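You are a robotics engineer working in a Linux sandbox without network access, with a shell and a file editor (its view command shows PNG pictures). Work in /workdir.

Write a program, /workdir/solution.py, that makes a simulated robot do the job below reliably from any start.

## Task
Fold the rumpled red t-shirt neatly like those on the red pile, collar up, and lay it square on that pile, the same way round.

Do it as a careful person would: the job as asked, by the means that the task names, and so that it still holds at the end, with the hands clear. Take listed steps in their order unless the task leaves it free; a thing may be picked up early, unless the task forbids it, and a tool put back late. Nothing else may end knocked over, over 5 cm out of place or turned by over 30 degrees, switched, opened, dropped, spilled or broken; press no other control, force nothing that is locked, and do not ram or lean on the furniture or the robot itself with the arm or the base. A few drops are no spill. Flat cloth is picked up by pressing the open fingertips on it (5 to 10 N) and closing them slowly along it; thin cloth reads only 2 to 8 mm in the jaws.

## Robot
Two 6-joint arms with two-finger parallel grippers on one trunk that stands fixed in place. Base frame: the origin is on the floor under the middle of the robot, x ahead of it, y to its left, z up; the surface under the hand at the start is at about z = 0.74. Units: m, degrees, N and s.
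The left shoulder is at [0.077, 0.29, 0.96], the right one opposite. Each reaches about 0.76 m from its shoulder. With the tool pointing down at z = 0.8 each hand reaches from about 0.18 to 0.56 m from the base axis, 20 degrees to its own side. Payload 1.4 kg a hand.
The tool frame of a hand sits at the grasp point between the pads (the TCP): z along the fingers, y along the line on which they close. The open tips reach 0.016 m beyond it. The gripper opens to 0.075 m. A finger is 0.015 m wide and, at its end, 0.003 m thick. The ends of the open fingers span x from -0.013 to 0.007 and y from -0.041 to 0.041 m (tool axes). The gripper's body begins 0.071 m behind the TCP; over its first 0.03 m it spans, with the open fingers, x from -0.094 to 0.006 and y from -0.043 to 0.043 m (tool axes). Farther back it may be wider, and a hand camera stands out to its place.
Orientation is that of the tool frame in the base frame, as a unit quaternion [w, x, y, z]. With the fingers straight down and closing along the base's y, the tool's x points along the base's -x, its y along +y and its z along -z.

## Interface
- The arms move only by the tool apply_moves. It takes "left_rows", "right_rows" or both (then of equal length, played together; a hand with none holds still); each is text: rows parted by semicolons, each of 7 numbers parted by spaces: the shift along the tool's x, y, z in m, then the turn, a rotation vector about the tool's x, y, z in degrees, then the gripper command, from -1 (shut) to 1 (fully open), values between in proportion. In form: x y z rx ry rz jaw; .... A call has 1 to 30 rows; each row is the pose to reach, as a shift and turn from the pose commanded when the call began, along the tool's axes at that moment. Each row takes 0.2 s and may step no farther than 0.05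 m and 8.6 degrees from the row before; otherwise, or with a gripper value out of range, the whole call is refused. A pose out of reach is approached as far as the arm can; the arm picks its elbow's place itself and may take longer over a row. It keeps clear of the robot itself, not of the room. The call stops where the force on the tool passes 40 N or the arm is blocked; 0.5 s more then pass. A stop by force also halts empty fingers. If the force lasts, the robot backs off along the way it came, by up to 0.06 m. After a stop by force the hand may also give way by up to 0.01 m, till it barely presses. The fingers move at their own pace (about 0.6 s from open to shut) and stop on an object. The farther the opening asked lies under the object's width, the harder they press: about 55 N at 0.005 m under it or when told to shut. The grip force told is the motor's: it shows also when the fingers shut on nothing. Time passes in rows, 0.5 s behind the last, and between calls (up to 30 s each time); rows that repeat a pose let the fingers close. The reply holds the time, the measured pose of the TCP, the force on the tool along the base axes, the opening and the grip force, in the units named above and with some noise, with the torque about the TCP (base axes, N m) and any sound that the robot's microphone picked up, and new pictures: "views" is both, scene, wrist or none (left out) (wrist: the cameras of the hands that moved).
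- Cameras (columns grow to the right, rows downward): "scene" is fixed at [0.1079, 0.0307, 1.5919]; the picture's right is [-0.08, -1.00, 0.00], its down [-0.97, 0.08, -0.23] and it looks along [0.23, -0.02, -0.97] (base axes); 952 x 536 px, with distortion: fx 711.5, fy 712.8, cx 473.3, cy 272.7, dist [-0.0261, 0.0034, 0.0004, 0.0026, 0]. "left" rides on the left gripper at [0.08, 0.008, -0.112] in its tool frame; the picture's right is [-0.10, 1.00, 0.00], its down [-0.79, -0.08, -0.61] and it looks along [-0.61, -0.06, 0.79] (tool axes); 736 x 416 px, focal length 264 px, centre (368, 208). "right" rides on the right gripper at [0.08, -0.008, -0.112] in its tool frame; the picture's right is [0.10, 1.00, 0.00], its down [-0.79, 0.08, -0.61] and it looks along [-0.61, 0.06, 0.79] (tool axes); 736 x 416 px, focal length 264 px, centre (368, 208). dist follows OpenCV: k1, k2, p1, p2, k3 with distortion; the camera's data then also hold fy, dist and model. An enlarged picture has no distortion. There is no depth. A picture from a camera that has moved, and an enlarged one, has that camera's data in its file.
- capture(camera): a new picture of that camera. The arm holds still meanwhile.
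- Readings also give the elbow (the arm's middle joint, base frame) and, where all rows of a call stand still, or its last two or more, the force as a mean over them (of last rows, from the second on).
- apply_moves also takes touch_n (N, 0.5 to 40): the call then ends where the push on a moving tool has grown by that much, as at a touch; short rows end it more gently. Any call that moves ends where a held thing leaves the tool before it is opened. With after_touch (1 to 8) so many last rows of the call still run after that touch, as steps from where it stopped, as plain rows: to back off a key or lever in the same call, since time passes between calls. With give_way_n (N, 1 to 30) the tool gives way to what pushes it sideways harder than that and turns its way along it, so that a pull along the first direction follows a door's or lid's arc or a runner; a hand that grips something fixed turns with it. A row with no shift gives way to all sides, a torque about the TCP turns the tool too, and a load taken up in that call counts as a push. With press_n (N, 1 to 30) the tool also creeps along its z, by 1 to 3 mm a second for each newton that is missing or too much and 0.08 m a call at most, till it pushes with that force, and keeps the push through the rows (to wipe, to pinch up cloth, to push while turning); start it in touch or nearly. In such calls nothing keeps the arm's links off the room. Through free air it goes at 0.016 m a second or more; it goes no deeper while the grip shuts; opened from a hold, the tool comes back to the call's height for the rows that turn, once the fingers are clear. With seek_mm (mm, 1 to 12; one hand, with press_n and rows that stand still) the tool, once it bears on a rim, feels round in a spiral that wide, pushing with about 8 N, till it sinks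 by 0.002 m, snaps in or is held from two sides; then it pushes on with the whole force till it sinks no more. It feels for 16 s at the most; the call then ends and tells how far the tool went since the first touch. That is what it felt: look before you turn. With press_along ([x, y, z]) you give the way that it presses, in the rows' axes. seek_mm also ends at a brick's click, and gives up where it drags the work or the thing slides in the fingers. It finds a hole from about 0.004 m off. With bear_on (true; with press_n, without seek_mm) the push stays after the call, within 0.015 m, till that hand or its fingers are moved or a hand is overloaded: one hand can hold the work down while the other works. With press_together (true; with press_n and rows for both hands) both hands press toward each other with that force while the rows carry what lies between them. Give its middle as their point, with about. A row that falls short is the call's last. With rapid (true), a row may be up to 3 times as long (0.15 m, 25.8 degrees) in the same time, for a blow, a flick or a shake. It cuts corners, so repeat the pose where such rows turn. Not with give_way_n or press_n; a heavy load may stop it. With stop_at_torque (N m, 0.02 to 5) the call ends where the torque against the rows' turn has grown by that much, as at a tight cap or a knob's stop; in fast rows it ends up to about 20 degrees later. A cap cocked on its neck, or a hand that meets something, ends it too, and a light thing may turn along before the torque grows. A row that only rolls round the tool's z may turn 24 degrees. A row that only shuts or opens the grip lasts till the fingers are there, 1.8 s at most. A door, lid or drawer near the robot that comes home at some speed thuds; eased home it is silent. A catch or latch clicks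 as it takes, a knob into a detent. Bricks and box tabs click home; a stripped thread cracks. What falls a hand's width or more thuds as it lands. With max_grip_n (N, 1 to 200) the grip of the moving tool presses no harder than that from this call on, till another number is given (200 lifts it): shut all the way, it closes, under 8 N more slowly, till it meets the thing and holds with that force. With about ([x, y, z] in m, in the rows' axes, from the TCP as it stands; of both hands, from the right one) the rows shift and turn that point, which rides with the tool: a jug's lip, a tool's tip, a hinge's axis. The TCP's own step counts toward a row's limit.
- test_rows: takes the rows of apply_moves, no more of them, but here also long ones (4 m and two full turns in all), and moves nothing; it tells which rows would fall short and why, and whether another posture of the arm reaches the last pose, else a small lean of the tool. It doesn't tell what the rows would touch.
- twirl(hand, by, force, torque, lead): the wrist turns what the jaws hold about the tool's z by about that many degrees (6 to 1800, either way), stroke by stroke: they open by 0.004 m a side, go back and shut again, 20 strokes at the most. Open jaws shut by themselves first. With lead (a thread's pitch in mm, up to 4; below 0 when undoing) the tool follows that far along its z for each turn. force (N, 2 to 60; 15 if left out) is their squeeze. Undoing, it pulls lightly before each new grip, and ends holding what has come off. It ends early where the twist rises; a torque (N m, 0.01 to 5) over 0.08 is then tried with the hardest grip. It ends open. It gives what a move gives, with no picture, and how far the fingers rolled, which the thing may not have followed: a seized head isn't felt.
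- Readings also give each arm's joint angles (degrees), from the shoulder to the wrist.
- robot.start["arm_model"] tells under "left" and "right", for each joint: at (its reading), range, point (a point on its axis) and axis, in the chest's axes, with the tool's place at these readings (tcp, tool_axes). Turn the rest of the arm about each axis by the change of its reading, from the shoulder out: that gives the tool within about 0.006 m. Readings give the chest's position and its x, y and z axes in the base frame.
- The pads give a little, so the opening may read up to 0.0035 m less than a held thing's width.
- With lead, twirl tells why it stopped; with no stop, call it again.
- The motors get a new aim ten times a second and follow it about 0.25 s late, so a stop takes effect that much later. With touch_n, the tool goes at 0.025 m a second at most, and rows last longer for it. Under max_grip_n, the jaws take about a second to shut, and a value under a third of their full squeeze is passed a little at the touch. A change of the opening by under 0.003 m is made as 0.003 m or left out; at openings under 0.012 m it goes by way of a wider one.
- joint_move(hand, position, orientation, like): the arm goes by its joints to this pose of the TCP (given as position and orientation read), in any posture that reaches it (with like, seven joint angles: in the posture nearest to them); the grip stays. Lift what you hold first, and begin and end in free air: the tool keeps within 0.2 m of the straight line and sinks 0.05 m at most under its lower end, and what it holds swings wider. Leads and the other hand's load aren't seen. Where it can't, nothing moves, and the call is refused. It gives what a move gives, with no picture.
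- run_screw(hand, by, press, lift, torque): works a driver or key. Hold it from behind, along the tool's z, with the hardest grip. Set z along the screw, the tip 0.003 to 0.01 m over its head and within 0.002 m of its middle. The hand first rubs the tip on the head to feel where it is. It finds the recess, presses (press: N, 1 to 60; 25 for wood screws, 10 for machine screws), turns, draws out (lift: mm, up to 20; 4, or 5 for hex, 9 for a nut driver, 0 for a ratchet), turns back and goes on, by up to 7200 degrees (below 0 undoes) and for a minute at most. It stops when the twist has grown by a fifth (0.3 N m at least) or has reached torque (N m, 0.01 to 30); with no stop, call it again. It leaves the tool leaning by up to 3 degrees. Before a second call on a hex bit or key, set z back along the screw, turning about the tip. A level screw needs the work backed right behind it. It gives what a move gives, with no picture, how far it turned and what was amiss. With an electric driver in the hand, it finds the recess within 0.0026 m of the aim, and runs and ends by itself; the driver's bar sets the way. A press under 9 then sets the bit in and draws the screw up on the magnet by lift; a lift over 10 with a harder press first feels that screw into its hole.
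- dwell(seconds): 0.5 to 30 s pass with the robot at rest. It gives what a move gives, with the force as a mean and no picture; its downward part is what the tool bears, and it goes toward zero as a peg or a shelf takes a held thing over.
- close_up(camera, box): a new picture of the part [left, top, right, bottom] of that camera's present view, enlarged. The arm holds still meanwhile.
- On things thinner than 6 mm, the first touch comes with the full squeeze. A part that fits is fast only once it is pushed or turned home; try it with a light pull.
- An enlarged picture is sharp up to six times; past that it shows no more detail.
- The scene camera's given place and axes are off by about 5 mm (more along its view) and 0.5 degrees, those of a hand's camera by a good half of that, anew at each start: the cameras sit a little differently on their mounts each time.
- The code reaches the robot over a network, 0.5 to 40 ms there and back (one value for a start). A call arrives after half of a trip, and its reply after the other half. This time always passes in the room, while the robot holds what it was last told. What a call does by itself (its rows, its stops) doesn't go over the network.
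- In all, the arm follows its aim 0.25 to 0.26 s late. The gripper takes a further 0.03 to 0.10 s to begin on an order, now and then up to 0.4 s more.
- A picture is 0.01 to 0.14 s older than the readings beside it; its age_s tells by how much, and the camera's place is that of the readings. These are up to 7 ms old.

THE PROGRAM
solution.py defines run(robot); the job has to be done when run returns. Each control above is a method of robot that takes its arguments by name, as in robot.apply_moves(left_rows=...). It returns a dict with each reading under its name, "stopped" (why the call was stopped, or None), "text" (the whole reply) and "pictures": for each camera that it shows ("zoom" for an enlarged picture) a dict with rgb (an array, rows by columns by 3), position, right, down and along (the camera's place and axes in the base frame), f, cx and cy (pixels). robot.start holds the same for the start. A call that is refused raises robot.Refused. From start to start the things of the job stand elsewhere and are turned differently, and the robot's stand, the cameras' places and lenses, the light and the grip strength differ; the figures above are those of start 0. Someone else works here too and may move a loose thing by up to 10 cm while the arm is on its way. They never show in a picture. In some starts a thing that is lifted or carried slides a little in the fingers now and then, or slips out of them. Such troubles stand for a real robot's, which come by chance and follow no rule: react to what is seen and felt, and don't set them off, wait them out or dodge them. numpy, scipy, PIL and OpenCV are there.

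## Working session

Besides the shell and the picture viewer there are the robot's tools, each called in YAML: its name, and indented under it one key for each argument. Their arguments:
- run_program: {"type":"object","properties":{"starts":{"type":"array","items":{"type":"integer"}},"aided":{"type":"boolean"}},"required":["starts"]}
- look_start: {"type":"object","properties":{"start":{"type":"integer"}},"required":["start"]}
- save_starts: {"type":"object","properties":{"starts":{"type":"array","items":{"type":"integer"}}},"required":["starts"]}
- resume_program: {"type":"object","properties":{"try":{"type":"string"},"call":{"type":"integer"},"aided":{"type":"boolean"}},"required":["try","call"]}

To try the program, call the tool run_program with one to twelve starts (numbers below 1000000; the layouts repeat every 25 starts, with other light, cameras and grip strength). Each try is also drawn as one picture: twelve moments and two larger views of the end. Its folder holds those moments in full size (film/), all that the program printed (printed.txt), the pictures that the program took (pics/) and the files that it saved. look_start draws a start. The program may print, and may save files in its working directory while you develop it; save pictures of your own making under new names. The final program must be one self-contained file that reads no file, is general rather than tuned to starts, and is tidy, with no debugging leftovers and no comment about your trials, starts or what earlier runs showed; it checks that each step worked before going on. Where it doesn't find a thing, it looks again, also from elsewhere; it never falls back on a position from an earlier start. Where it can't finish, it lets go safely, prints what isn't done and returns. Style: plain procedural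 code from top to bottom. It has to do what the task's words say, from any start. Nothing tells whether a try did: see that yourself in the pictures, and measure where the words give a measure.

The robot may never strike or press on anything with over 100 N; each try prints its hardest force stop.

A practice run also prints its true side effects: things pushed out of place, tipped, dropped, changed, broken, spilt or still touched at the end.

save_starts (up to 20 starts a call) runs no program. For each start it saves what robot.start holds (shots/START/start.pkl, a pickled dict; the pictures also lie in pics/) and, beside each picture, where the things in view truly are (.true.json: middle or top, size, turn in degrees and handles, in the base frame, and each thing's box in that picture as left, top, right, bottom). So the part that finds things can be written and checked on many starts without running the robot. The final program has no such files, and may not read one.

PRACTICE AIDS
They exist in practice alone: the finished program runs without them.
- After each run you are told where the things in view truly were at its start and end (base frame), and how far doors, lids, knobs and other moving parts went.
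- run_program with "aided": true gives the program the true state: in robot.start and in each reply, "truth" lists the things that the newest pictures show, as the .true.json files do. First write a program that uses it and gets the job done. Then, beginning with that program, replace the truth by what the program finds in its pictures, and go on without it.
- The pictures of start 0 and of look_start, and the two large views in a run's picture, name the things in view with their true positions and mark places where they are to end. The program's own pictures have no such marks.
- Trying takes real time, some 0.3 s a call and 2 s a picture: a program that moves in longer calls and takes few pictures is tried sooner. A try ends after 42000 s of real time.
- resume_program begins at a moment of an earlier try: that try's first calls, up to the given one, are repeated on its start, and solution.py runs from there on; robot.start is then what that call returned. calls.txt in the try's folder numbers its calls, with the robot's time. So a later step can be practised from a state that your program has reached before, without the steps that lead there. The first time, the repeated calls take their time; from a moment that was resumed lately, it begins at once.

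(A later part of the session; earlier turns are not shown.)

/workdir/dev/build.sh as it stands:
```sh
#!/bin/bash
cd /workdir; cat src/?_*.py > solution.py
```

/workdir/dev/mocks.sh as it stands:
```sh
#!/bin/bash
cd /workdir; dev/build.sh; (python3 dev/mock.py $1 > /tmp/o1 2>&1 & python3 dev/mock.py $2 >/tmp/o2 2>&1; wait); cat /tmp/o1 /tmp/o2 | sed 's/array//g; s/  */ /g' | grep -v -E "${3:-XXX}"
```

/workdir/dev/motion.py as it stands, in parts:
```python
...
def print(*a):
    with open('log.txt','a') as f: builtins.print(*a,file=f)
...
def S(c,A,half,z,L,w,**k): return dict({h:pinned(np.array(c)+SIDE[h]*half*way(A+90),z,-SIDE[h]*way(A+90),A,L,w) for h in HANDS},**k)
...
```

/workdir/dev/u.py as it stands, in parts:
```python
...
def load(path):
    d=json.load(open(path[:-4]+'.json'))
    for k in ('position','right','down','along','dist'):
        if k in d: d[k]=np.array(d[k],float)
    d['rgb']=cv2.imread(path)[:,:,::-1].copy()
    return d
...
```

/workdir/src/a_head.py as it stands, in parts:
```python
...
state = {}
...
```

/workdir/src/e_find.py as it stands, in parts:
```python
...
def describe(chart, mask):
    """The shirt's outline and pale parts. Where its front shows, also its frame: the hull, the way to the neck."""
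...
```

```bash
cd /workdir; ls runs/049_start2019 runs/049_start2014 runs/049_start2022 runs/049_start2020; cat /tmp/j.py; nproc
```

```text
runs/049_start2014:
calls.txt
film
film.png
k01_look.pkl
k02_aim.pkl
k03_look.pkl
k04_aim.pkl
k05_look.pkl
k06_aim.pkl
k07_aim.pkl
k08_look.pkl
k09_aim.pkl
k10_aim.pkl
k11_look.pkl
k12_aim.pkl
k13_aim.pkl
k14_look.pkl
k15_aim.pkl
k16_aim.pkl
k17_look.pkl
k18_aim.pkl
k19_aim.pkl
k20_look.pkl
k21_aim.pkl
k22_aim.pkl
k23_look.pkl
k24_aim.pkl
k25_aim.pkl
k26_look.pkl
k27_aim.pkl
k28_aim.pkl
k29_laid.pkl
k30_final.pkl
k31_look.pkl
k32_aim.pkl
k33_aim.pkl
k34_look.pkl
k35_aim.pkl
k36_aim.pkl
k37_look.pkl
k38_aim.pkl
k39_aim.pkl
k40_look.pkl
k41_aim.pkl
k42_aim.pkl
k43_look.pkl
k44_aim.pkl
k45_aim.pkl
k46_look.pkl
k47_aim.pkl
k48_aim.pkl
k49_look.pkl
k50_look.pkl
k51_aim.pkl
k52_aim.pkl
k53_look.pkl
k54_aim.pkl
k55_aim.pkl
k56_look.pkl
k57_aim.pkl
k58_aim.pkl
k59_look.pkl
k60_aim.pkl
k61_aim.pkl
k62_look.pkl
k63_aim.pkl
k64_aim.pkl
k65_look.pkl
k66_look.pkl
log.txt
pics
printed.txt
solution.py

runs/049_start2019:
calls.txt
film
film.png
k01_look.pkl
k02_aim.pkl
k03_look.pkl
k04_aim.pkl
k05_look.pkl
k06_aim.pkl
k07_aim.pkl
k08_look.pkl
k09_aim.pkl
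k10_aim.pkl
k11_look.pkl
k12_look.pkl
log.txt
pics
printed.txt
solution.py

runs/049_start2020:
calls.txt
film
film.png
k01_look.pkl
k02_aim.pkl
k03_look.pkl
k04_aim.pkl
k05_look.pkl
k06_aim.pkl
k07_look.pkl
k08_aim.pkl
k09_aim.pkl
k10_look.pkl
k11_aim.pkl
k12_aim.pkl
k13_look.pkl
k14_aim.pkl
k15_aim.pkl
k16_look.pkl
k17_aim.pkl
k18_aim.pkl
k19_laid.pkl
k20_final.pkl
k21_look.pkl
k22_aim.pkl
k23_aim.pkl
k24_look.pkl
k25_aim.pkl
k26_aim.pkl
k27_look.pkl
k28_aim.pkl
k29_aim.pkl
k30_look.pkl
k31_aim.pkl
k32_aim.pkl
k33_look.pkl
k34_aim.pkl
k35_aim.pkl
k36_look.pkl
k37_aim.pkl
k38_aim.pkl
k39_look.pkl
k40_aim.pkl
k41_aim.pkl
k42_look.pkl
k43_aim.pkl
k44_aim.pkl
k45_look.pkl
k46_aim.pkl
k47_aim.pkl
k48_look.pkl
k49_aim.pkl
k50_aim.pkl
k51_look.pkl
k52_aim.pkl
k53_aim.pkl
k54_look.pkl
k55_aim.pkl
k56_aim.pkl
k57_laid.pkl
k58_laid.pkl
k59_final.pkl
k60_look.pkl
k61_aim.pkl
k62_aim.pkl
k63_look.pkl
k64_aim.pkl
k65_aim.pkl
k66_look.pkl
k67_aim.pkl
k68_aim.pkl
k69_look.pkl
log.txt
pics
printed.txt
solution.py

runs/049_start2022:
calls.txt
film
film.png
k01_look.pkl
k02_aim.pkl
k03_look.pkl
k04_aim.pkl
k05_look.pkl
k06_aim.pkl
k07_aim.pkl
k08_look.pkl
k09_aim.pkl
k10_aim.pkl
k11_look.pkl
k12_aim.pkl
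k13_aim.pkl
k14_look.pkl
k15_aim.pkl
k16_aim.pkl
k17_look.pkl
k18_aim.pkl
k19_aim.pkl
k20_look.pkl
k21_aim.pkl
k22_aim.pkl
k23_look.pkl
k24_aim.pkl
k25_aim.pkl
k26_look.pkl
k27_aim.pkl
k28_aim.pkl
k29_look.pkl
k30_aim.pkl
k31_aim.pkl
k32_look.pkl
k33_look.pkl
k34_aim.pkl
k35_aim.pkl
k36_look.pkl
k37_aim.pkl
k38_aim.pkl
k39_look.pkl
k40_aim.pkl
k41_aim.pkl
k42_laid.pkl
k43_final.pkl
k44_look.pkl
k45_aim.pkl
k46_aim.pkl
k47_look.pkl
k48_aim.pkl
k49_aim.pkl
k50_look.pkl
k51_aim.pkl
k52_aim.pkl
k53_look.pkl
k54_aim.pkl
k55_aim.pkl
k56_look.pkl
k57_aim.pkl
k58_aim.pkl
k59_look.pkl
k60_aim.pkl
k61_aim.pkl
k62_look.pkl
log.txt
pics
printed.txt
solution.py
import glob,pickle,sys,numpy as np,os
sys.path.insert(0,'/workdir'); import solution as S
S.dbg=lambda *a: print(*[np.round(x) if isinstance(x,np.ndarray) else x for x in a])
for f in sorted(glob.glob('/workdir/runs/04[5689]_*/k*final.pkl')):
    k=pickle.load(open(f,'rb')); S.state.update(k['state']); print(f.split('start')[1][:5],end=' '); S.judge(k['before'],k['after'])
for f in sorted(glob.glob('/workdir/runs/04[68]_*/k*laid.pkl')):
    k=pickle.load(open(f,'rb')); S.state.update(k['state']); print(f.split('start')[1],[S.front_marks(S.chart_of(k['scene'],S.PILE_HEIGHT+h),k['pile']) for h in (0.012,0.022)])
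2
```

```bash
cd /workdir; cat dev/dry.py | head -50; cat > dev/pick.py <<'EOF'
import glob,pickle,sys,numpy as np,os,time
sys.path.insert(0,'/workdir'); import solution as S
verbose='-v' in sys.argv
S.dbg=(lambda *a: print('     ',*a)) if verbose else (lambda *a: None)
S.keep=lambda *a,**k: None
class Stop(Exception): pass
def stop(*a,**k): raise Stop
S.grasp=stop; S.park=lambda *a: None; S.zoom=stop
names={'HEM':S.smooth_by_hem}
for pat in [a for a in sys.argv[1:] if a!='-v']:
  last=None
  for f in sorted(glob.glob('/workdir/runs/'+pat+'_look.pkl')):
    k=pickle.load(open(f,'rb'))
    if os.path.dirname(f)!=last: steps=[]; last=os.path.dirname(f); print(); print(last.split('/')[-1],end=': ')
    if k['mask'] is None or k['state']['right'][6]==0 and 'k03' in f: continue
    S.state.clear(); S.state.update(k['state']); S.state['steps']=steps
    S.state.setdefault('bias',{h:np.zeros(3) for h in S.HANDS})
    shirt=S.describe(k['chart'],k['mask']); t=time.time()
    taken=None
    for step in (S.lay_on_pile,S.fold_sides,S.smooth_by_hem,S.spread_by_cuffs,S.open_heap,S.shake_out,S.draw_near):
        try:
            if step(shirt): taken=step; break
        except Stop: taken=step; break
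    steps.append(taken)
    print(os.path.basename(f)[1:3],taken and taken.__name__[:6],f'{time.time()-t:.0f}s',end=' | ',flush=True)
EOF
(python3 dev/pick.py '049_start20[01][389]/k*' > /tmp/p1 2>&1 & python3 dev/pick.py '049_start2014/k*' '049_start202*/k*' > /tmp/p2 2>&1; wait); cat /tmp/p1 /tmp/p2
```

```text
import sys,os,json; sys.path.insert(0,'/workdir/dev'); sys.path.insert(0,'/workdir')
s=sys.argv[1] if len(sys.argv)>1 else '0'
os.makedirs('/tmp/dry_start'+s,exist_ok=True); os.chdir('/tmp/dry_start'+s); open('log.txt','w')
import numpy as np, motion as M
from scipy.spatial.transform import Rotation as Rot
import solution
class Robot:
    def __init__(s):
        s.P={h:[M.PARK[h][:3]-M.TIP*M.tool_axes(M.PARK[h])[0][:,2],M.tool_axes(M.PARK[h])[0]] for h in M.HANDS}; s.t=0; s.k=0; s.start=s.rep()
    def rep(s):
        T=getattr(solution,'DRY',[[[0.542,0.241],[0.53,-0.034],[0.271,-0.106],[0.26,0.339],[0.341,0.121],[0.38,0.11]]]); T=T[min(s.k,len(T)-1)]
        r=dict(time_s=round(s.t,1),stopped=None,text='',pictures=dict(left=0,right=0,scene=0,zoom=0),truth=[dict(name='red t-shirt',own_corners=T[:4],neck=T[4],centre=T[5])])
        for h in M.HANDS:
            q=Rot.from_matrix(s.P[h][1]).as_quat()
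            r.update({h+'_position':list(s.P[h][0]),h+'_orientation':[q[3],*q[:3]],h+'_width':0.003,h+'_grasp_force':0,h+'_contact_force':[0,0,12]})
        return r
    def apply_moves(s,**k):
        for h in M.HANDS:
            if h+'_rows' in k:
                p,R=s.P[h]; rows=[np.array(x.split(),float) for x in k[h+'_rows'].split(';')]
                for v in rows:
                    new=[p+R@v[:3],R@Rot.from_rotvec(np.radians(v[3:6])).as_matrix()]
                    assert np.linalg.norm(new[0]-s.P[h][0])<0.05 and np.degrees(Rot.from_matrix(new[1].T@s.P[h][1]).magnitude())<8.6
                    s.P[h]=new
        s.t+=0.2*len(rows)+0.5; return s.rep()
    def capture(s,**k):
        r=s.rep(); s.k+=k['camera']=='scene'; return r
    close_up=capture
r=Robot(); solution.run(r); print('dry time',round(r.t,1)); os.system("grep '!!' log.txt" if len(sys.argv)<3 else "cat log.txt")

049_start2008: 01 open_h 0s | 03 open_h 0s | 05 shake_ 1s | 07 spread 0s | 10 smooth 0s | 13 fold_s 0s | 16 lay_on 1s | 
049_start2013: 01 open_h 0s | 05 spread 0s | 08 smooth 0s | 11 fold_s 0s | 14 lay_on 1s | 19 spread 0s | 22 shake_ 1s | Traceback (most recent call last):
  File "/workdir/dev/pick.py", line 22, in <module>
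    if step(shirt): taken=step; break
       ~~~~^^^^^^^
  File "/workdir/solution.py", line 1108, in shake_out
    last, corner = state["shaken"] if state["steps"][-1:] == [shake_out] else (None, None)
                   ~~~~~^^^^^^^^^^
KeyError: 'shaken'

049_start2014: 01 open_h 0s | 05 spread 0s | 08 smooth 0s | 11 fold_s 0s | 14 fold_s 0s | 17 smooth 0s | 20 smooth 0s | 23 fold_s 0s | 26 lay_on 0s | 31 spread 0s | 34 smooth 0s | 37 smooth 0s | 40 fold_s 0s | 43 shake_ 1s | 46 spread 0s | 49 smooth 0s | 50 smooth 0s | 53 fold_s 0s | 56 shake_ 1s | Traceback (most recent call last):
  File "/workdir/dev/pick.py", line 22, in <module>
    if step(shirt): taken=step; break
       ~~~~^^^^^^^
  File "/workdir/solution.py", line 1108, in shake_out
    last, corner = state["shaken"] if state["steps"][-1:] == [shake_out] else (None, None)
                   ~~~~~^^^^^^^^^^
KeyError: 'shaken'
```

```bash
cd /workdir; sed -i "s/    S.state.clear(); S.state.update(k\['state'\]); /    old=S.state.get('shaken'); S.state.clear(); S.state['shaken']=old; S.state.update(k['state']); /" dev/pick.py
(python3 dev/pick.py '049_start20[01][389]/k*' '04[68]_*/k*' > /tmp/p1 2>&1 & python3 dev/pick.py '049_start2014/k*' '049_start202*/k*' > /tmp/p2 2>&1; wait); cat /tmp/p1 /tmp/p2; for r in 2008 2013 2014 2019 2020 2022; do echo $r $(grep -oE 'SIDES|HEM|CUFFS|OPEN|ONTO|SHAKE|TAKE' runs/049_start$r/log.txt | uniq | tr '\n' ' '); done
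```

```text
049_start2008: 01 open_h 0s | 03 open_h 0s | 05 shake_ 1s | 07 spread 0s | 10 smooth 0s | 13 fold_s 0s | 16 lay_on 1s | 
049_start2013: 01 open_h 0s | 05 spread 0s | 08 smooth 0s | 11 fold_s 0s | 14 lay_on 1s | 19 spread 0s | 22 shake_ 0s | 25 shake_ 0s | 28 shake_ 1s | 31 shake_ 1s | 34 spread 0s | 37 smooth 0s | 40 fold_s 1s | 43 lay_on 2s | 
049_start2019: 01 open_h 0s | 05 spread 0s | 08 smooth 0s | 11 draw_n 1s | 12 draw_n 1s | 
046_start1100: 01 open_h 0s | 05 spread 0s | 08 smooth 0s | 11 fold_s 1s | 14 lay_on 1s | 
046_start1109: 01 open_h 0s | 04 shake_ 1s | 07 shake_ 1s | 10 shake_ 1s | 13 shake_ 1s | 16 shake_ 1s | 
046_start1122: 01 open_h 0s | 05 spread 0s | 08 smooth 0s | 11 fold_s 0s | 14 shake_ 1s | 
046_start1202: 01 open_h 0s | 05 spread 0s | 08 smooth 0s | 11 fold_s 1s | 14 lay_on 2s | 
046_start1203: 01 open_h 0s | 05 spread 0s | 08 smooth 0s | 11 fold_s 0s | 14 lay_on 1s | 
046_start1213: 01 open_h 0s | 05 spread 0s | 08 smooth 0s | 11 fold_s 0s | 14 lay_on 2s | 
048_start1306: 01 open_h 0s | 05 spread 0s | 08 smooth 0s | 11 fold_s 1s | 14 lay_on 2s | 
048_start1309: 01 open_h 0s | 05 spread 0s | 08 smooth 0s | 11 fold_s 0s | 14 lay_on 0s | 
048_start1312: 01 open_h 0s | 05 spread 0s | 08 smooth 0s | 11 fold_s 1s | 14 lay_on 2s | 
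048_start1322: 01 open_h 0s | 05 spread 0s | 08 spread 0s | 11 smooth 0s | 14 smooth 0s | 17 shake_ 1s | 
048_start1702: 01 open_h 0s | 05 spread 0s | 08 smooth 0s | 11 fold_s 0s | 14 lay_on 2s | 19 spread 0s | 22 shake_ 1s | 25 spread 0s | 28 spread 0s | 31 shake_ 1s | 34 shake_ 1s | 37 shake_ 1s | 40 shake_ 1s | 43 shake_ 1s | 46 shake_ 1s | 
048_start1715: 01 open_h 0s | 05 spread 0s | 08 fold_s 0s | 11 lay_on 2s | 17 spread 0s | 20 spread 0s | 23 lay_on 2s | 
049_start2014: 01 open_h 0s | 05 spread 0s | 08 smooth 0s | 11 fold_s 0s | 14 fold_s 0s | 17 smooth 0s | 20 smooth 0s | 23 fold_s 0s | 26 lay_on 0s | 31 spread 0s | 34 smooth 0s | 37 smooth 0s | 40 fold_s 0s | 43 shake_ 0s | 46 spread 0s | 49 smooth 0s | 50 smooth 0s | 53 fold_s 0s | 56 shake_ 0s | 59 shake_ 0s | 62 shake_ 1s | 65 draw_n 1s | 66 draw_n 1s | 
049_start2020: 01 open_h 0s | 03 open_h 0s | 05 shake_ 1s | 07 spread 0s | 10 smooth 0s | 13 fold_s 0s | 16 lay_on 2s | 21 spread 0s | 24 shake_ 1s | 27 shake_ 1s | 30 spread 0s | 33 shake_ 1s | 36 smooth 0s | 39 smooth 0s | 42 smooth 0s | 45 fold_s 0s | 48 shake_ 1s | 51 spread 0s | 54 lay_on 2s | 60 spread 0s | 63 shake_ 1s | 66 shake_ 1s | 69 shake_ 1s | 
049_start2022: 01 open_h 0s | 05 spread 0s | 08 shake_ 1s | 11 smooth 0s | 14 spread 1s | 17 smooth 0s | 20 fold_s 0s | 23 lay_on 0s | 26 shake_ 1s | 29 shake_ 1s | 32 spread 0s | 33 smooth 0s | 36 smooth 0s | 39 lay_on 1s | 44 spread 0s | 47 spread 0s | 50 shake_ 1s | 53 shake_ 1s | 56 smooth 0s | 59 spread 0s | 62 smooth 0s | 2008 OPEN CUFFS HEM SIDES ONTO
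2013 OPEN CUFFS HEM SIDES ONTO TAKE CUFFS SHAKE HEM CUFFS HEM SIDES ONTO
2014 OPEN CUFFS HEM CUFFS HEM SIDES ONTO TAKE CUFFS HEM SIDES HEM SIDES CUFFS HEM SIDES CUFFS SHAKE
2019 OPEN CUFFS SHAKE
2020 OPEN CUFFS HEM SIDES ONTO TAKE CUFFS SHAKE HEM CUFFS SIDES CUFFS SHAKE SIDES ONTO TAKE CUFFS SHAKE
2022 OPEN CUFFS SHAKE HEM SIDES HEM CUFFS HEM SIDES CUFFS SHAKE CUFFS HEM SIDES ONTO TAKE CUFFS SHAKE HEM CUFFS
```

```bash
cd /workdir; cat dev/lv.py | head -30; python3 dev/lv.py 'runs/049_start2014/k[012]*_look.pkl' 4 1; python3 dev/pick.py -v '049_start2014/k[01][814]' | dev/f 200
```

```text
#!/usr/bin/env python3
"""lv.py glob: per run: strip, held lays on the pile (scene), final scene zoom, final wrist"""
import sys,glob,pickle; sys.path.insert(0,'/workdir'); sys.path.insert(0,'/workdir/dev')
import numpy as np, cv2, solution as S, u
def top(p,fr,z,n=300,res=.001):
    g=np.stack(np.meshgrid((n/2-np.arange(n))*res,(n/2-np.arange(n))*res,indexing='ij'),-1)
    c,r,_=S.project(p,np.dstack([S.out_of(fr,g),np.full((n,n),S.TABLE+z)]))
    im=cv2.remap(p['rgb'],c.astype(np.float32),r.astype(np.float32),cv2.INTER_CUBIC)[...,::-1].copy()
    return cv2.convertScaleAbs(im,alpha=170/max(np.median(im[80:150,110:190,2]),60))
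def box(im,t): cv2.rectangle(im,(150-91,150-111),(150+91,150+111),(0,255,0),1); cv2.putText(im,t,(2,14),0,0.5,(255,0,0),1); return im
if __name__=='__main__':
  T=[]; n=int(sys.argv[2])
  for d in sorted(glob.glob(f'/workdir/runs/{sys.argv[1]}')):
    row=[]; name=d.split('start')[1]
    for f in sorted(glob.glob(d+'/k*_laid.pkl')*(len(sys.argv)<4)+glob.glob(d+'/k*_final.pkl')):
        k=pickle.load(open(f,'rb')); S.state.clear(); S.state.update(k['state']); pile=S.state['pile']
        if 'scene' in k: row.append(box(top(k['scene'],pile,0.052),name+' held'))
        else:
            if k.get('zoom'): row.append(box(top(k['zoom'],pile,0.052),name+' end'))
            if 'after' in k: fr=S.find_pile(k['before']); row.append(box(top(k['after'],pile if fr is None else fr,0.052),name+' wrist'))
    T+=row+([row[0]*0]*(-len(row)%n) if row and len(sys.argv)<4 else [])
  u.tile(T,n,'/workdir/pics/a.png')

049_start2014: OPEN HEAP -172.93862459678243 [.414 .214]
 stance {'right': ([74 11 38])} [(57 57) (1 1)]
01 open_h 0s | HEM {'left': ([.286 .461]) 'right': ([.28  .183])} .005348739123230291
 plan [.283 .322 -1.176] -> [.255 .34 -22.5] side 1 cost 12.0
 stance {'left': ([. . .]) 'right': ([-45 . -.])} [(11 5) (13 5) (13 7) (15 8)]
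08 smooth 0s | strip? [.434 .251 -26.502] [.434 .253 -25.781] widths [.295 .32 .317 .32 .32 .32 .321 .322 .357 .384 .403] ends [-.231 .182] neck [.156 .006] [1412 1258 75]
 flat? [.156 .007] [.31 .318 .318 .321]
 line? 1 [.174 .154 .153 .153 .152] [.159 .083 -.213 .08]
 line? -1 [.159 .167 .167 .164 .16] [.159 -.069 -.207 -.075]
 plan [.38 .197 64.337] -> [.345 .22 30] side 1 cost 25.7
 SIDES [.433 .25 -26.522] {'right': ([.545 .117]) 'left': ([.214 .276])} 3.8585447366004684 25.682256227994785
 stance {'left': ([-27 -18 9]) 'right': ([18 38 13])} [(8 7) (67 63) (42 41) (195 95)]
11 fold_s 0s | strip? [.434 .251 -26.455] [.434 .253 -25.765] widths [.295 .319 .317 .319 .32 .32 .321 .322 .357 .384 .403] ends [-.231 .182] neck [.156 .006] [1415 1224 101]
 flat? [.156 .007] [.31 .318 .318 .321]
 line? 1 [.174 .154 .153 .153 .152] [.159 .083 -.213 .08]
 line? -1 [.161 .167 .167 .164 .162] [.159 -.069 -.207 -.076]
 plan [.379 .196 64.635] -> [.345 .22 30] side 1 cost 25.7
 SIDES [.433 .25 -26.521] {'right': ([.545 .117]) 'left': ([.214 .274])} 3.928321589739543 25.66882274628827
 stance {'left': ([-27 -18 9]) 'right': ([18 38 13])} [(8 7) (68 65) (42 41) (197 97)]
14 fold_s 0s | Traceback (most recent call last):
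  File "/workdir/dev/lv.py", line 22, in <module>
    u.tile(T,n,'/workdir/pics/a.png')
    ~~~~~~^^^^^^^^^^^^^^^^^^^^^^^^^^^
  File "/workdir/dev/u.py", line 28, in tile
    h=max(i.shape[0] for i in ims);w=max(i.shape[1] for i in ims)
ValueError: max() iterable argument is empty
```

View /workdir/pics/a.png

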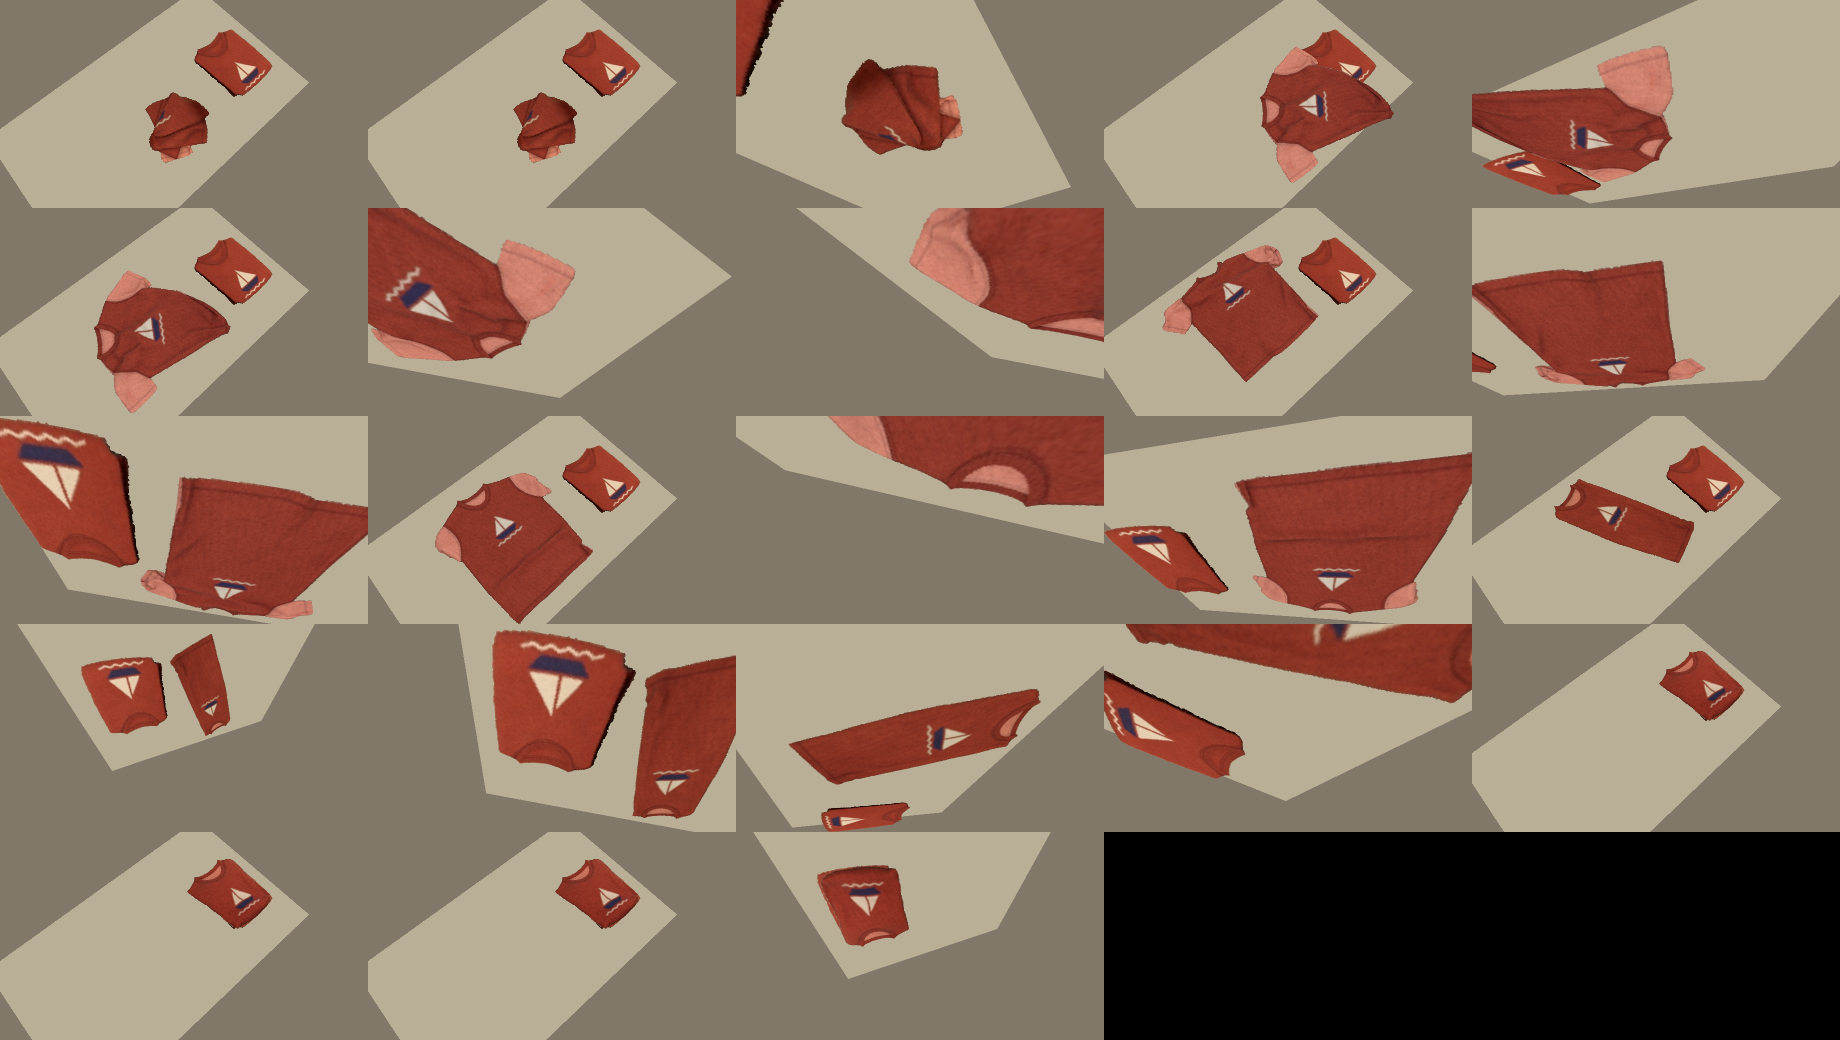

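```bash
cd /workdir; dev/mocks.sh 22 19,14 'stance|plan' | dev/f 190 | tail -30; dev/build.sh; python3 -m pyflakes solution.py 2>&1 | head
```

```text
[50|769.4] marks [.078 -.005] wanted [.071 np.float64(-.0055759773464488845)]
[51|776.8] JUDGE size [212.483 216.656] low [-118.211 -90.629] high [94.272 126.027] out 14 neck [61.405 3.664] hull [-69.581 6.832] miss 35 [90 107.004]
[51|776.8] TAKE OFF [.491 -.067 45.688]
[54|826.7] ONTO PILE [.377 .224 -18.297] [.586 .023 45.688]
[55|841.2] marks [.078 -.006] wanted [.071 np.float64(-.005607793899880843)]
[55|848.6] JUDGE size [212.542 216.697] low [-118.136 -91.027] high [94.406 125.67] out 14 neck [61.068 3.619] hull [-69.561 6.788] miss 35 [90 107.004]
[55|848.6] TAKE OFF [.491 -.067 45.688]
[58|898.5] ONTO PILE [.377 .224 -18.297] [.586 .023 45.688]
[59|913.0] marks [.078 -.006] wanted [.071 np.float64(-.005888932188006774)]
[60|920.4] JUDGE size [212.776 216.564] low [-118.174 -92.184] high [94.602 124.38] out 12 neck [61.03 2.107] hull [-69.526 6.609] miss 35 [90 107.004]
[60|920.4] TAKE OFF [.491 -.067 45.688]
[63|969.9] ONTO PILE [.377 .223 -18.253] [.586 .023 45.688]
[64|984.4] marks [.078 -.006] wanted [.071 np.float64(-.005509188230817679)]
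[64|991.8] JUDGE size [212.582 216.786] low [-118.175 -91.115] high [94.406 125.67] out 14 neck [61.03 3.664] hull [-69.526 6.698] miss 35 [90 107.004]
== start 19 pile [.658 .026 46] heap [.498 .231 14.385] off [.005 -.004 .]
 landed [-.086 .001] -.2
Done: the shirt lies folded on the pile.
 sim 132.4 calls 58 cpu 5.1
[7|105.8] ONTO PILE [.394 .256 -55.992] [.657 .028 46.372]
[8|120.9] marks [.082 -.004] wanted [.071 np.float64(-.00839977036275591)]
[8|128.9] JUDGE size [214.673 185.798] low [-115.664 -92.487] high [99.009 93.311] out 8 neck [63.803 -15.316] hull [-66.275 1.479] miss 16 [94.422 95.931]
== start 14 pile [.658 .026 46] heap [.464 .276 15.045] off [. .004 .]
 landed [-.086 .006] 3.4
Done: the shirt lies folded on the pile.
 sim 149.4 calls 62 cpu 7.0
[16|108.6] ONTO PILE [.392 .258 -55.925] [.653 .03 46.466]
[17|124.3] marks [.079 .006] wanted [.071 np.float64(-.00829867569404541)]
[17|131.3] marks [.079 .006] wanted [.071 np.float64(-.00829867569404541)]
[18|138.5] marks [.079 .006] wanted [.071 np.float64(-.00829867569404541)]
[18|146.1] JUDGE size [218.184 196.705] low [-119.319 -85.976] high [98.864 110.73] out 5 neck [62.18 9.248] hull [-70.642 5.887] miss 20 [90 100.271]
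python3.13: No module named pyflakes
```

```bash
cd /workdir; python3 /tmp/j.py | grep JUDGE | dev/f 190; ls -d /tmp/*start22*; cat dev/jv.py
```

```text
1000/ JUDGE size [213 200] low [-111 -87] high [102 113] out 10 neck [59 -26] hull [-80 -5] miss 39 [101 100]
1001/ JUDGE size [216 205] low [-111 -95] high [105 110] out 13 neck [65 -1] hull [-71 -5] miss 23 [99 98]
1005/ JUDGE size [225 189] low [-127 -101] high [98 89] out 6 neck [59 -11] hull [-84 8] miss 16 [100 98]
911/k JUDGE size [219 210] low [-117 -101] high [103 109] out 7 neck [64 -6] hull [-67 -4] miss 28 [100 99]
913/k JUDGE size [223 194] low [-117 -91] high [106 103] out 5 neck [87 32] hull [-53 8] miss 26 [102 102]
915/k JUDGE size [217 194] low [-118 -85] high [98 109] out 12 neck [69 2] hull [-71 4] miss 18 [99 98]
1100/ JUDGE size [219 196] low [-106 -95] high [113 100] out 6 neck [76 -16] hull [-64 -3] miss 19 [102 101]
1122/ JUDGE size [233 188] low [-114 -85] high [118 103] out 7 neck [95 26] hull [-56 25] miss 23 [109 107]
1202/ JUDGE size [222 198] low [-115 -97] high [107 101] out 12 neck [82 -4] hull [-63 10] miss 16 [99 99]
1203/ JUDGE size [227 198] low [-119 -91] high [108 107] out 8 neck [69 2] hull [-76 -13] miss 16 [98 99]
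1213/ JUDGE size [215 197] low [-115 -99] high [100 98] out 16 neck [78 13] hull [-67 24] miss 21 [102 100]
1306/ JUDGE size [216 184] low [-113 -92] high [103 92] out 6 neck [60 1] hull [-79 11] miss 10 [101 98]
1309/ JUDGE size [225 197] low [-114 -84] high [111 113] out 1 neck [82 36] hull [-62 55] miss 49 [102 103]
1312/ JUDGE size [221 178] low [-114 -92] high [107 86] out 2 neck [68 13] hull [-78 6] miss 16 [100 99]
1702/ JUDGE size [230 184] low [-117 -84] high [113 100] out 1 neck [84 24] hull [-70 19] miss 17 [101 99]
1715/ JUDGE size [215 203] low [-115 -85] high [100 117] out 5 neck [65 3] hull [-80 10] miss 26 [100 100]
1715/ JUDGE size [227 192] low [-117 -93] high [111 99] out 10 neck [67 -7] hull [-75 4] miss 10 [100 100]
2008/ JUDGE size [230 199] low [-116 -97] high [114 103] out 5 neck [71 23] hull [-69 6] miss 20 [103 103]
2013/ JUDGE size [236 194] low [-116 -94] high [120 100] out 9 neck [69 10] hull [-70 11] miss 14 [103 103]
2013/ JUDGE size [226 196] low [-115 -89] high [110 108] out 6 neck [79 9] hull [-62 22] miss 19 [103 103]
2014/ JUDGE size [233 209] low [-113 -88] high [120 121] out 2 neck [83 23] hull [-57 14] miss 30 [91 96]
2020/ JUDGE size [232 199] low [-115 -105] high [117 95] out 14 neck [74 13] hull [-68 8] miss 18 [95 95]
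2020/ JUDGE size [240 207] low [-115 -97] high [125 110] out 16 neck [70 2] hull [-65 26] miss 25 [96 95]
2022/ JUDGE size [247 200] low [-114 -95] high [133 105] out 3 neck [73 8] hull [-64 3] miss 25 [109 106]
/tmp/dry_start22
#!/usr/bin/env python3
"""jv.py glob cols: before/after wrist pictures of the pile from above, with the judged outline"""
import sys,glob,pickle; sys.path.insert(0,'/workdir'); sys.path.insert(0,'/workdir/dev')
import numpy as np, cv2, solution as S, u
S.dbg=lambda *a: print(*[np.round(x) if isinstance(x,np.ndarray) else x for x in a])
def top(p,fr,z,n=320):
    g=np.stack(np.meshgrid((n/2-np.arange(n))*.001,(n/2-np.arange(n))*.001,indexing='ij'),-1)
    c,r,_=S.project(p,np.dstack([S.out_of(fr,g),np.full((n,n),S.TABLE+z)]))
    return cv2.remap(p['rgb'],c.astype(np.float32),r.astype(np.float32),cv2.INTER_CUBIC)[...,::-1].copy()
T=[]
for f in sorted(glob.glob(f'/workdir/runs/{sys.argv[1]}/k*_final.pkl')):
    d=pickle.load(open(f,'rb')); S.state.clear(); S.state.update(d['state']); print(f.split('/')[3],end=' ')
    S.judge(d['before'],d['after'])
    fr=S.find_pile(d['before']); fr=S.state['pile'] if fr is None else fr
    print('   eye',S.into(fr,d['before']['position'][:2]),d['before']['position'][2])
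    for p,z in ((d['before'],0.042),(d['after'],0.051)):
        im=top(p,fr,z); cv2.rectangle(im,(160-91,160-111),(160+91,160+111),(0,255,0),1); cv2.putText(im,f.split('/')[3][4:],(2,12),0,0.45,(0,0,0),1); T.append(im)
u.tile(T,int(sys.argv[2]),'/workdir/pics/a.png')
```

```bash
cd /workdir; head -40 dev/mock.py | cut -c1-220; python3 dev/jv.py '049_start20[12][0429]' 4 | dev/f 200
```

```text
"""mock robot: kinematic, with flat textures for the cloth. usage: mock.py start [v]"""
import sys,os,json,time; sys.path.insert(0,'/workdir/dev'); sys.path.insert(0,'/workdir')
import numpy as np, cv2, u
from scipy.spatial.transform import Rotation as Rot
import solution as S
def tex(f,z,frame,seed):
    p=u.load(f); rgb=S.from_above(p,p['rgb'],z); L=np.log(cv2.GaussianBlur(rgb.astype(np.float32),(0,0),.6)+4)
    R=L[...,0]-L[...,1]-.55*(L[...,1]-L[...,2])
    m=[m for m in S.patches(R>0.2,0.01) if S.value_at(m,np.array(seed))][0]
    return np.dstack([rgb,m.astype(np.uint8)*255]),np.array(frame,float)
R='/workdir/runs/'
TEX=dict(heap=tex('/workdir/shots/0/pics/000_scene.png',0.01,(0.372,0.009,0),(0.37,0)),
 pile=tex('/workdir/shots/19/pics/000_scene.png',0.042,(0.658,0.028,46),(0.658,0.026)),
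 pulled=tex(R+'022_start125/pics/015_scene.png',0.006,(0.39,0.17,0),(0.4,0.05)),
 U=tex(R+'022_start125/pics/015_scene.png',0.006,(0.26,0.02,0),(0.4,0.05)),
 A=tex(R+'022_start125/pics/027_scene.png',0.006,(0.572,0.1,0),(0.4,0.05)),
 flat=tex(R+'022_start125/pics/036_scene.png',0.006,(0.212,0.1,0),(0.4,0.05)),
 strip=tex(R+'030_start100/pics/051_scene.png',0.006,(0.48,0.026,-35),(0.42,0.06)),
 packet=tex(sorted(u.glob.glob(R+'043_start302/pics/*_scene.png'))[-1],0.05,(0.28,-0.24,0),(0.38,-0.247)))
class Robot:
    Refused=ValueError
    def __init__(s,n):
        st=u.start(n); s.start=st; s.t=0; s.onpile=False; s.early=False; s.last=None; s.calls=0; s.rng=np.random.default_rng(n)
        s.P={h:[np.array(st[h+'_position']),Rot.from_quat(np.roll(st[h+'_orientation'],-1)).as_matrix()] for h in S.HANDS}; s.w={h:0.075 for h in S.HANDS}
        s.mount={h:((st['pictures'][h]['position']-s.P[h][0])@s.P[h][1],S.camera_axes(st['pictures'][h])@s.P[h][1]) for h in S.HANDS}
        T=[t for c in ('scene','right','left') for t in json.load(open(f'/workdir/shots/{n%25}/pics/000_{c}.true.json'))['things']]
        p=max((t for t in T if t['name'].startswith('folded')),key=lambda t:t['centre'][2]); h=[t for t in T if t['name']=='red t-shirt'][0]
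        s.pile=np.r_[p['centre'][:2],p['yaw']+90]; s.table=np.r_[S.out_of(np.r_[s.pile[:2],round(s.pile[2]/45)*45],(0.057,0.297)),round(s.pile[2]/45)*45]
        h0=[t for t in json.load(open('/workdir/shots/0/pics/000_scene.true.json'))['things'] if t['name']=='red t-shirt'][0]
        a=lambda h:S.heading(np.array(h['own_corners'][3])-h['own_corners'][2])
        s.heap=np.r_[h['centre'][:2],S.wrap(a(h)-a(h0))]; s.cloth=('heap',s.heap,(1,1)); s.err={h:Rot.from_rotvec(s.rng.normal(0,0.04,3)).as_matrix() for h in S.HANDS}; s.off=np.r_[s.rng.normal(0,0.008,2),0]
    def rep(s):
        r=dict(time_s=round(s.t,1),stopped=None,text='',pictures={})
        for h in S.HANDS:
            r.update({h+'_position':list(s.P[h][0]),h+'_orientation':list(np.roll(Rot.from_matrix(s.P[h][1]).as_quat(),1)),h+'_width':max(s.w[h],0.006),h+'_contact_force':[0,0,17]})
        return r
    def tip(s,h): return s.P[h][0]+S.TIP*s.P[h][1][:,2]
    def apply_moves(s,**k):
        rows={h:[np.array(x.split(),float) for x in k[h+'_rows'].split(';')] for h in S.HANDS if h+'_rows' in k}; P0=dict(s.P); n=len(next(iter(rows.values())))
        for i in range(n):
049_start2014 JUDGE size [233 209] low [-113 -88] high [120 121] out 2 neck [83 23] hull [-57 14] miss 30 [91 96]
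 eye [-.217 .018] 1.1195
049_start2020 JUDGE size [232 199] low [-115 -105] high [117 95] out 14 neck [74 13] hull [-68 8] miss 18 [95 95]
 eye [-.206 .005] 1.1198
049_start2020 JUDGE size [240 207] low [-115 -97] high [125 110] out 16 neck [70 2] hull [-65 26] miss 25 [96 95]
 eye [-.206 .005] 1.1197
049_start2022 JUDGE size [247 200] low [-114 -95] high [133 105] out 3 neck [73 8] hull [-64 3] miss 25 [109 106]
 eye [-.188 .024] 1.1182
```

View /workdir/pics/a.png

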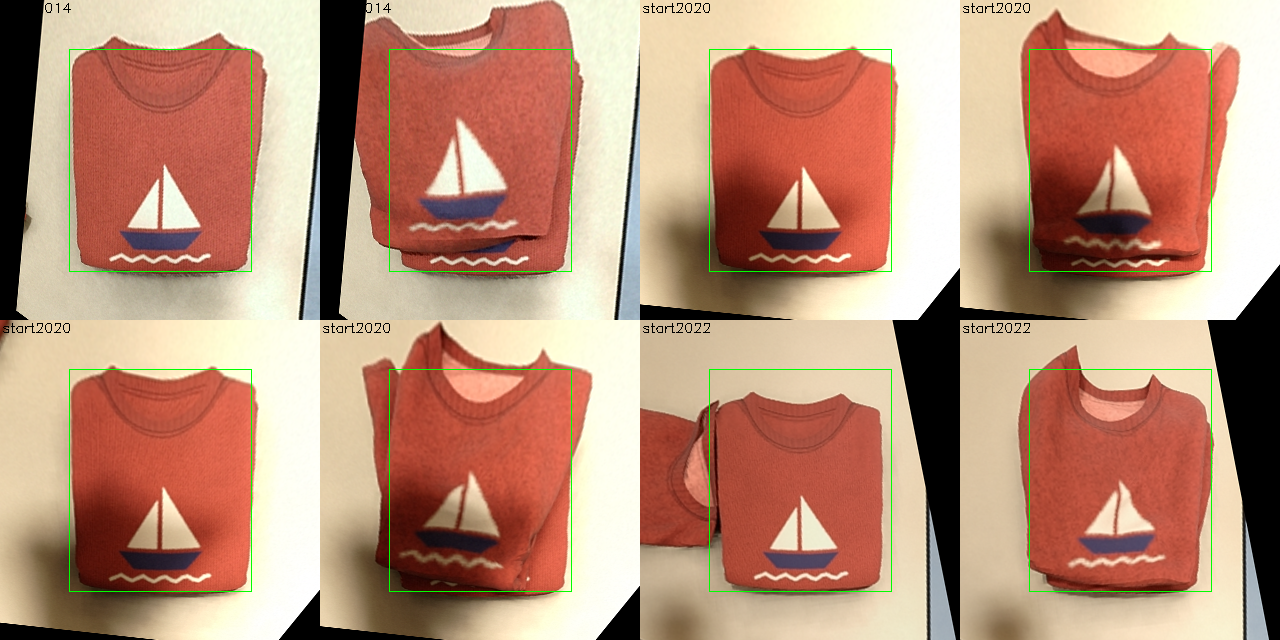

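```bash
cd /workdir; tail -25 dev/mock.py | cut -c1-250; ls /tmp/mock* | head
```

```text
                s.onpile=nx=='packet' and S.inside(s.pile,S.FOLDED_SIZE,fr[:2])>-0.02
                s.last=None; s.early=s.w['left']<1e-3
                if s.onpile: print('   landed',S.into(s.pile,fr[:2]),round(fr[2]-s.pile[2],1))
        s.t+=0.2*n+0.5; s.calls+=1; return s.rep()
    def capture(s,camera,**k):
        t0=time.process_time(); p=dict(s.start['pictures'][camera]); pos=p['position']+s.off; A=S.camera_axes(p)
        if camera!='scene':
            q,M=s.P[camera]; p['position']=q+M@s.mount[camera][0]; A=s.mount[camera][1]@M.T; p['right'],p['down'],p['along']=A
            pos=q+s.err[camera]@(p['position']-q); A=A@s.err[camera].T
        else: p['dist']=np.zeros(5); p['fy']=p['f']
        H,W=p['rgb'].shape[:2]; v,c=np.indices((H,W)); d=np.dstack([(c-p['cx'])/p['f'],(v-p['cy'])/p['f'],np.ones((H,W))])@A
        at=lambda z: pos[:2]+d[...,:2]*(pos[2]-S.TABLE-z)/np.maximum(-d[...,2:],1e-3)
        im=np.where((S.inside(s.table,S.TABLE_SIZE,at(0))>0)[...,None],np.uint8([185,175,150]),np.uint8([130,120,105]))
        for (name,fr,mir),z in ((('pile',s.pile,(1,1)),0.042),(s.cloth,0.05 if s.onpile else 0.006)):
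            T,f0=TEX[name]; g=((S.out_of(f0,S.into(fr,at(z))*mir)-S.GRID[0,0])/S.CELL).astype(np.float32)
            w=cv2.remap(T,g[...,1],g[...,0],cv2.INTER_LINEAR); im=np.where(w[...,3:]>128,w[...,:3],im)
        p['rgb']=im; r=s.rep(); r['pictures']={camera:p}; s.pics.append(cv2.resize(im[...,::-1],(368,208))); s.rt+=time.process_time()-t0; return r
    def close_up(s,**k): return dict(pictures=dict(zoom={}))
for n in map(int,sys.argv[1].split(',')):
    os.makedirs(f'/tmp/dry_start{n}',exist_ok=True); os.chdir(f'/tmp/dry_start{n}'); open('log.txt','w'); S.state.clear(); S.keep=lambda *a,**k:0
    r=Robot(n); r.pics=[]; r.rt=0; t=time.process_time(); print('== start',n,'pile',r.pile,'heap',r.heap,'off',r.off)
    try: S.run(r)
    finally:
        print('   sim',round(r.t,1),'calls',r.calls,'cpu',round(time.process_time()-t-r.rt,1),flush=True); u.tile(r.pics,5,'/workdir/pics/a.png')
        os.system("grep -E '!!|plan|SHAKE|search|filled|ONTO|stance|slid|JUDGE|TAKE|UNDO|held w|marks' log.txt|cut -c1-200" if len(sys.argv)<3 else "cut -c1-240 log.txt")ls: cannot access '/tmp/mock*': No such file or directory
```

```bash
cd /workdir; sed -e 's/S.keep=lambda \*a,\*\*k:0/S.MOST_ROUNDS=8; S.keep=lambda n,_k=S.keep,**k: _k(n,**k) if n=="final" else 0/' dev/mock.py > /tmp/mock2.py; python3 /tmp/mock2.py 22 | grep JUDGE; sed 's#/workdir/runs/#/tmp/#; s#\[3\]#[2]#g' dev/jv.py > /tmp/jv.py; python3 /tmp/jv.py dry_start22 2
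```

```text
[9|131.4] JUDGE size [212.356 217.504] low [-118.154  -87.546] high [ 94.201 129.958] out 15 neck [61.238  8.132] hull [-69.581   7.918] miss 39 [ 90.    107.263]
dry_start22 JUDGE size [212. 218.] low [-118.  -88.] high [ 94. 130.] out 15 neck [61.  8.] hull [-70.   8.] miss 39 [ 90. 107.]
   eye [-0.21 -0.  ] 1.1200066999716434
```

View /workdir/pics/a.png

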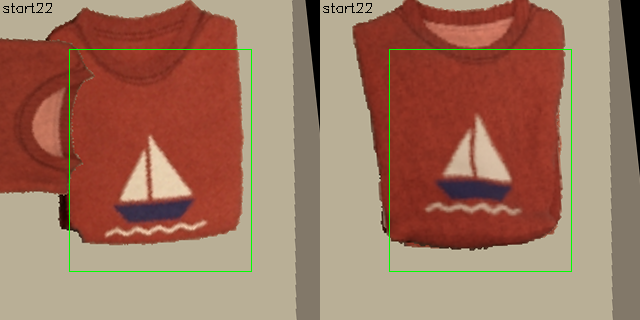

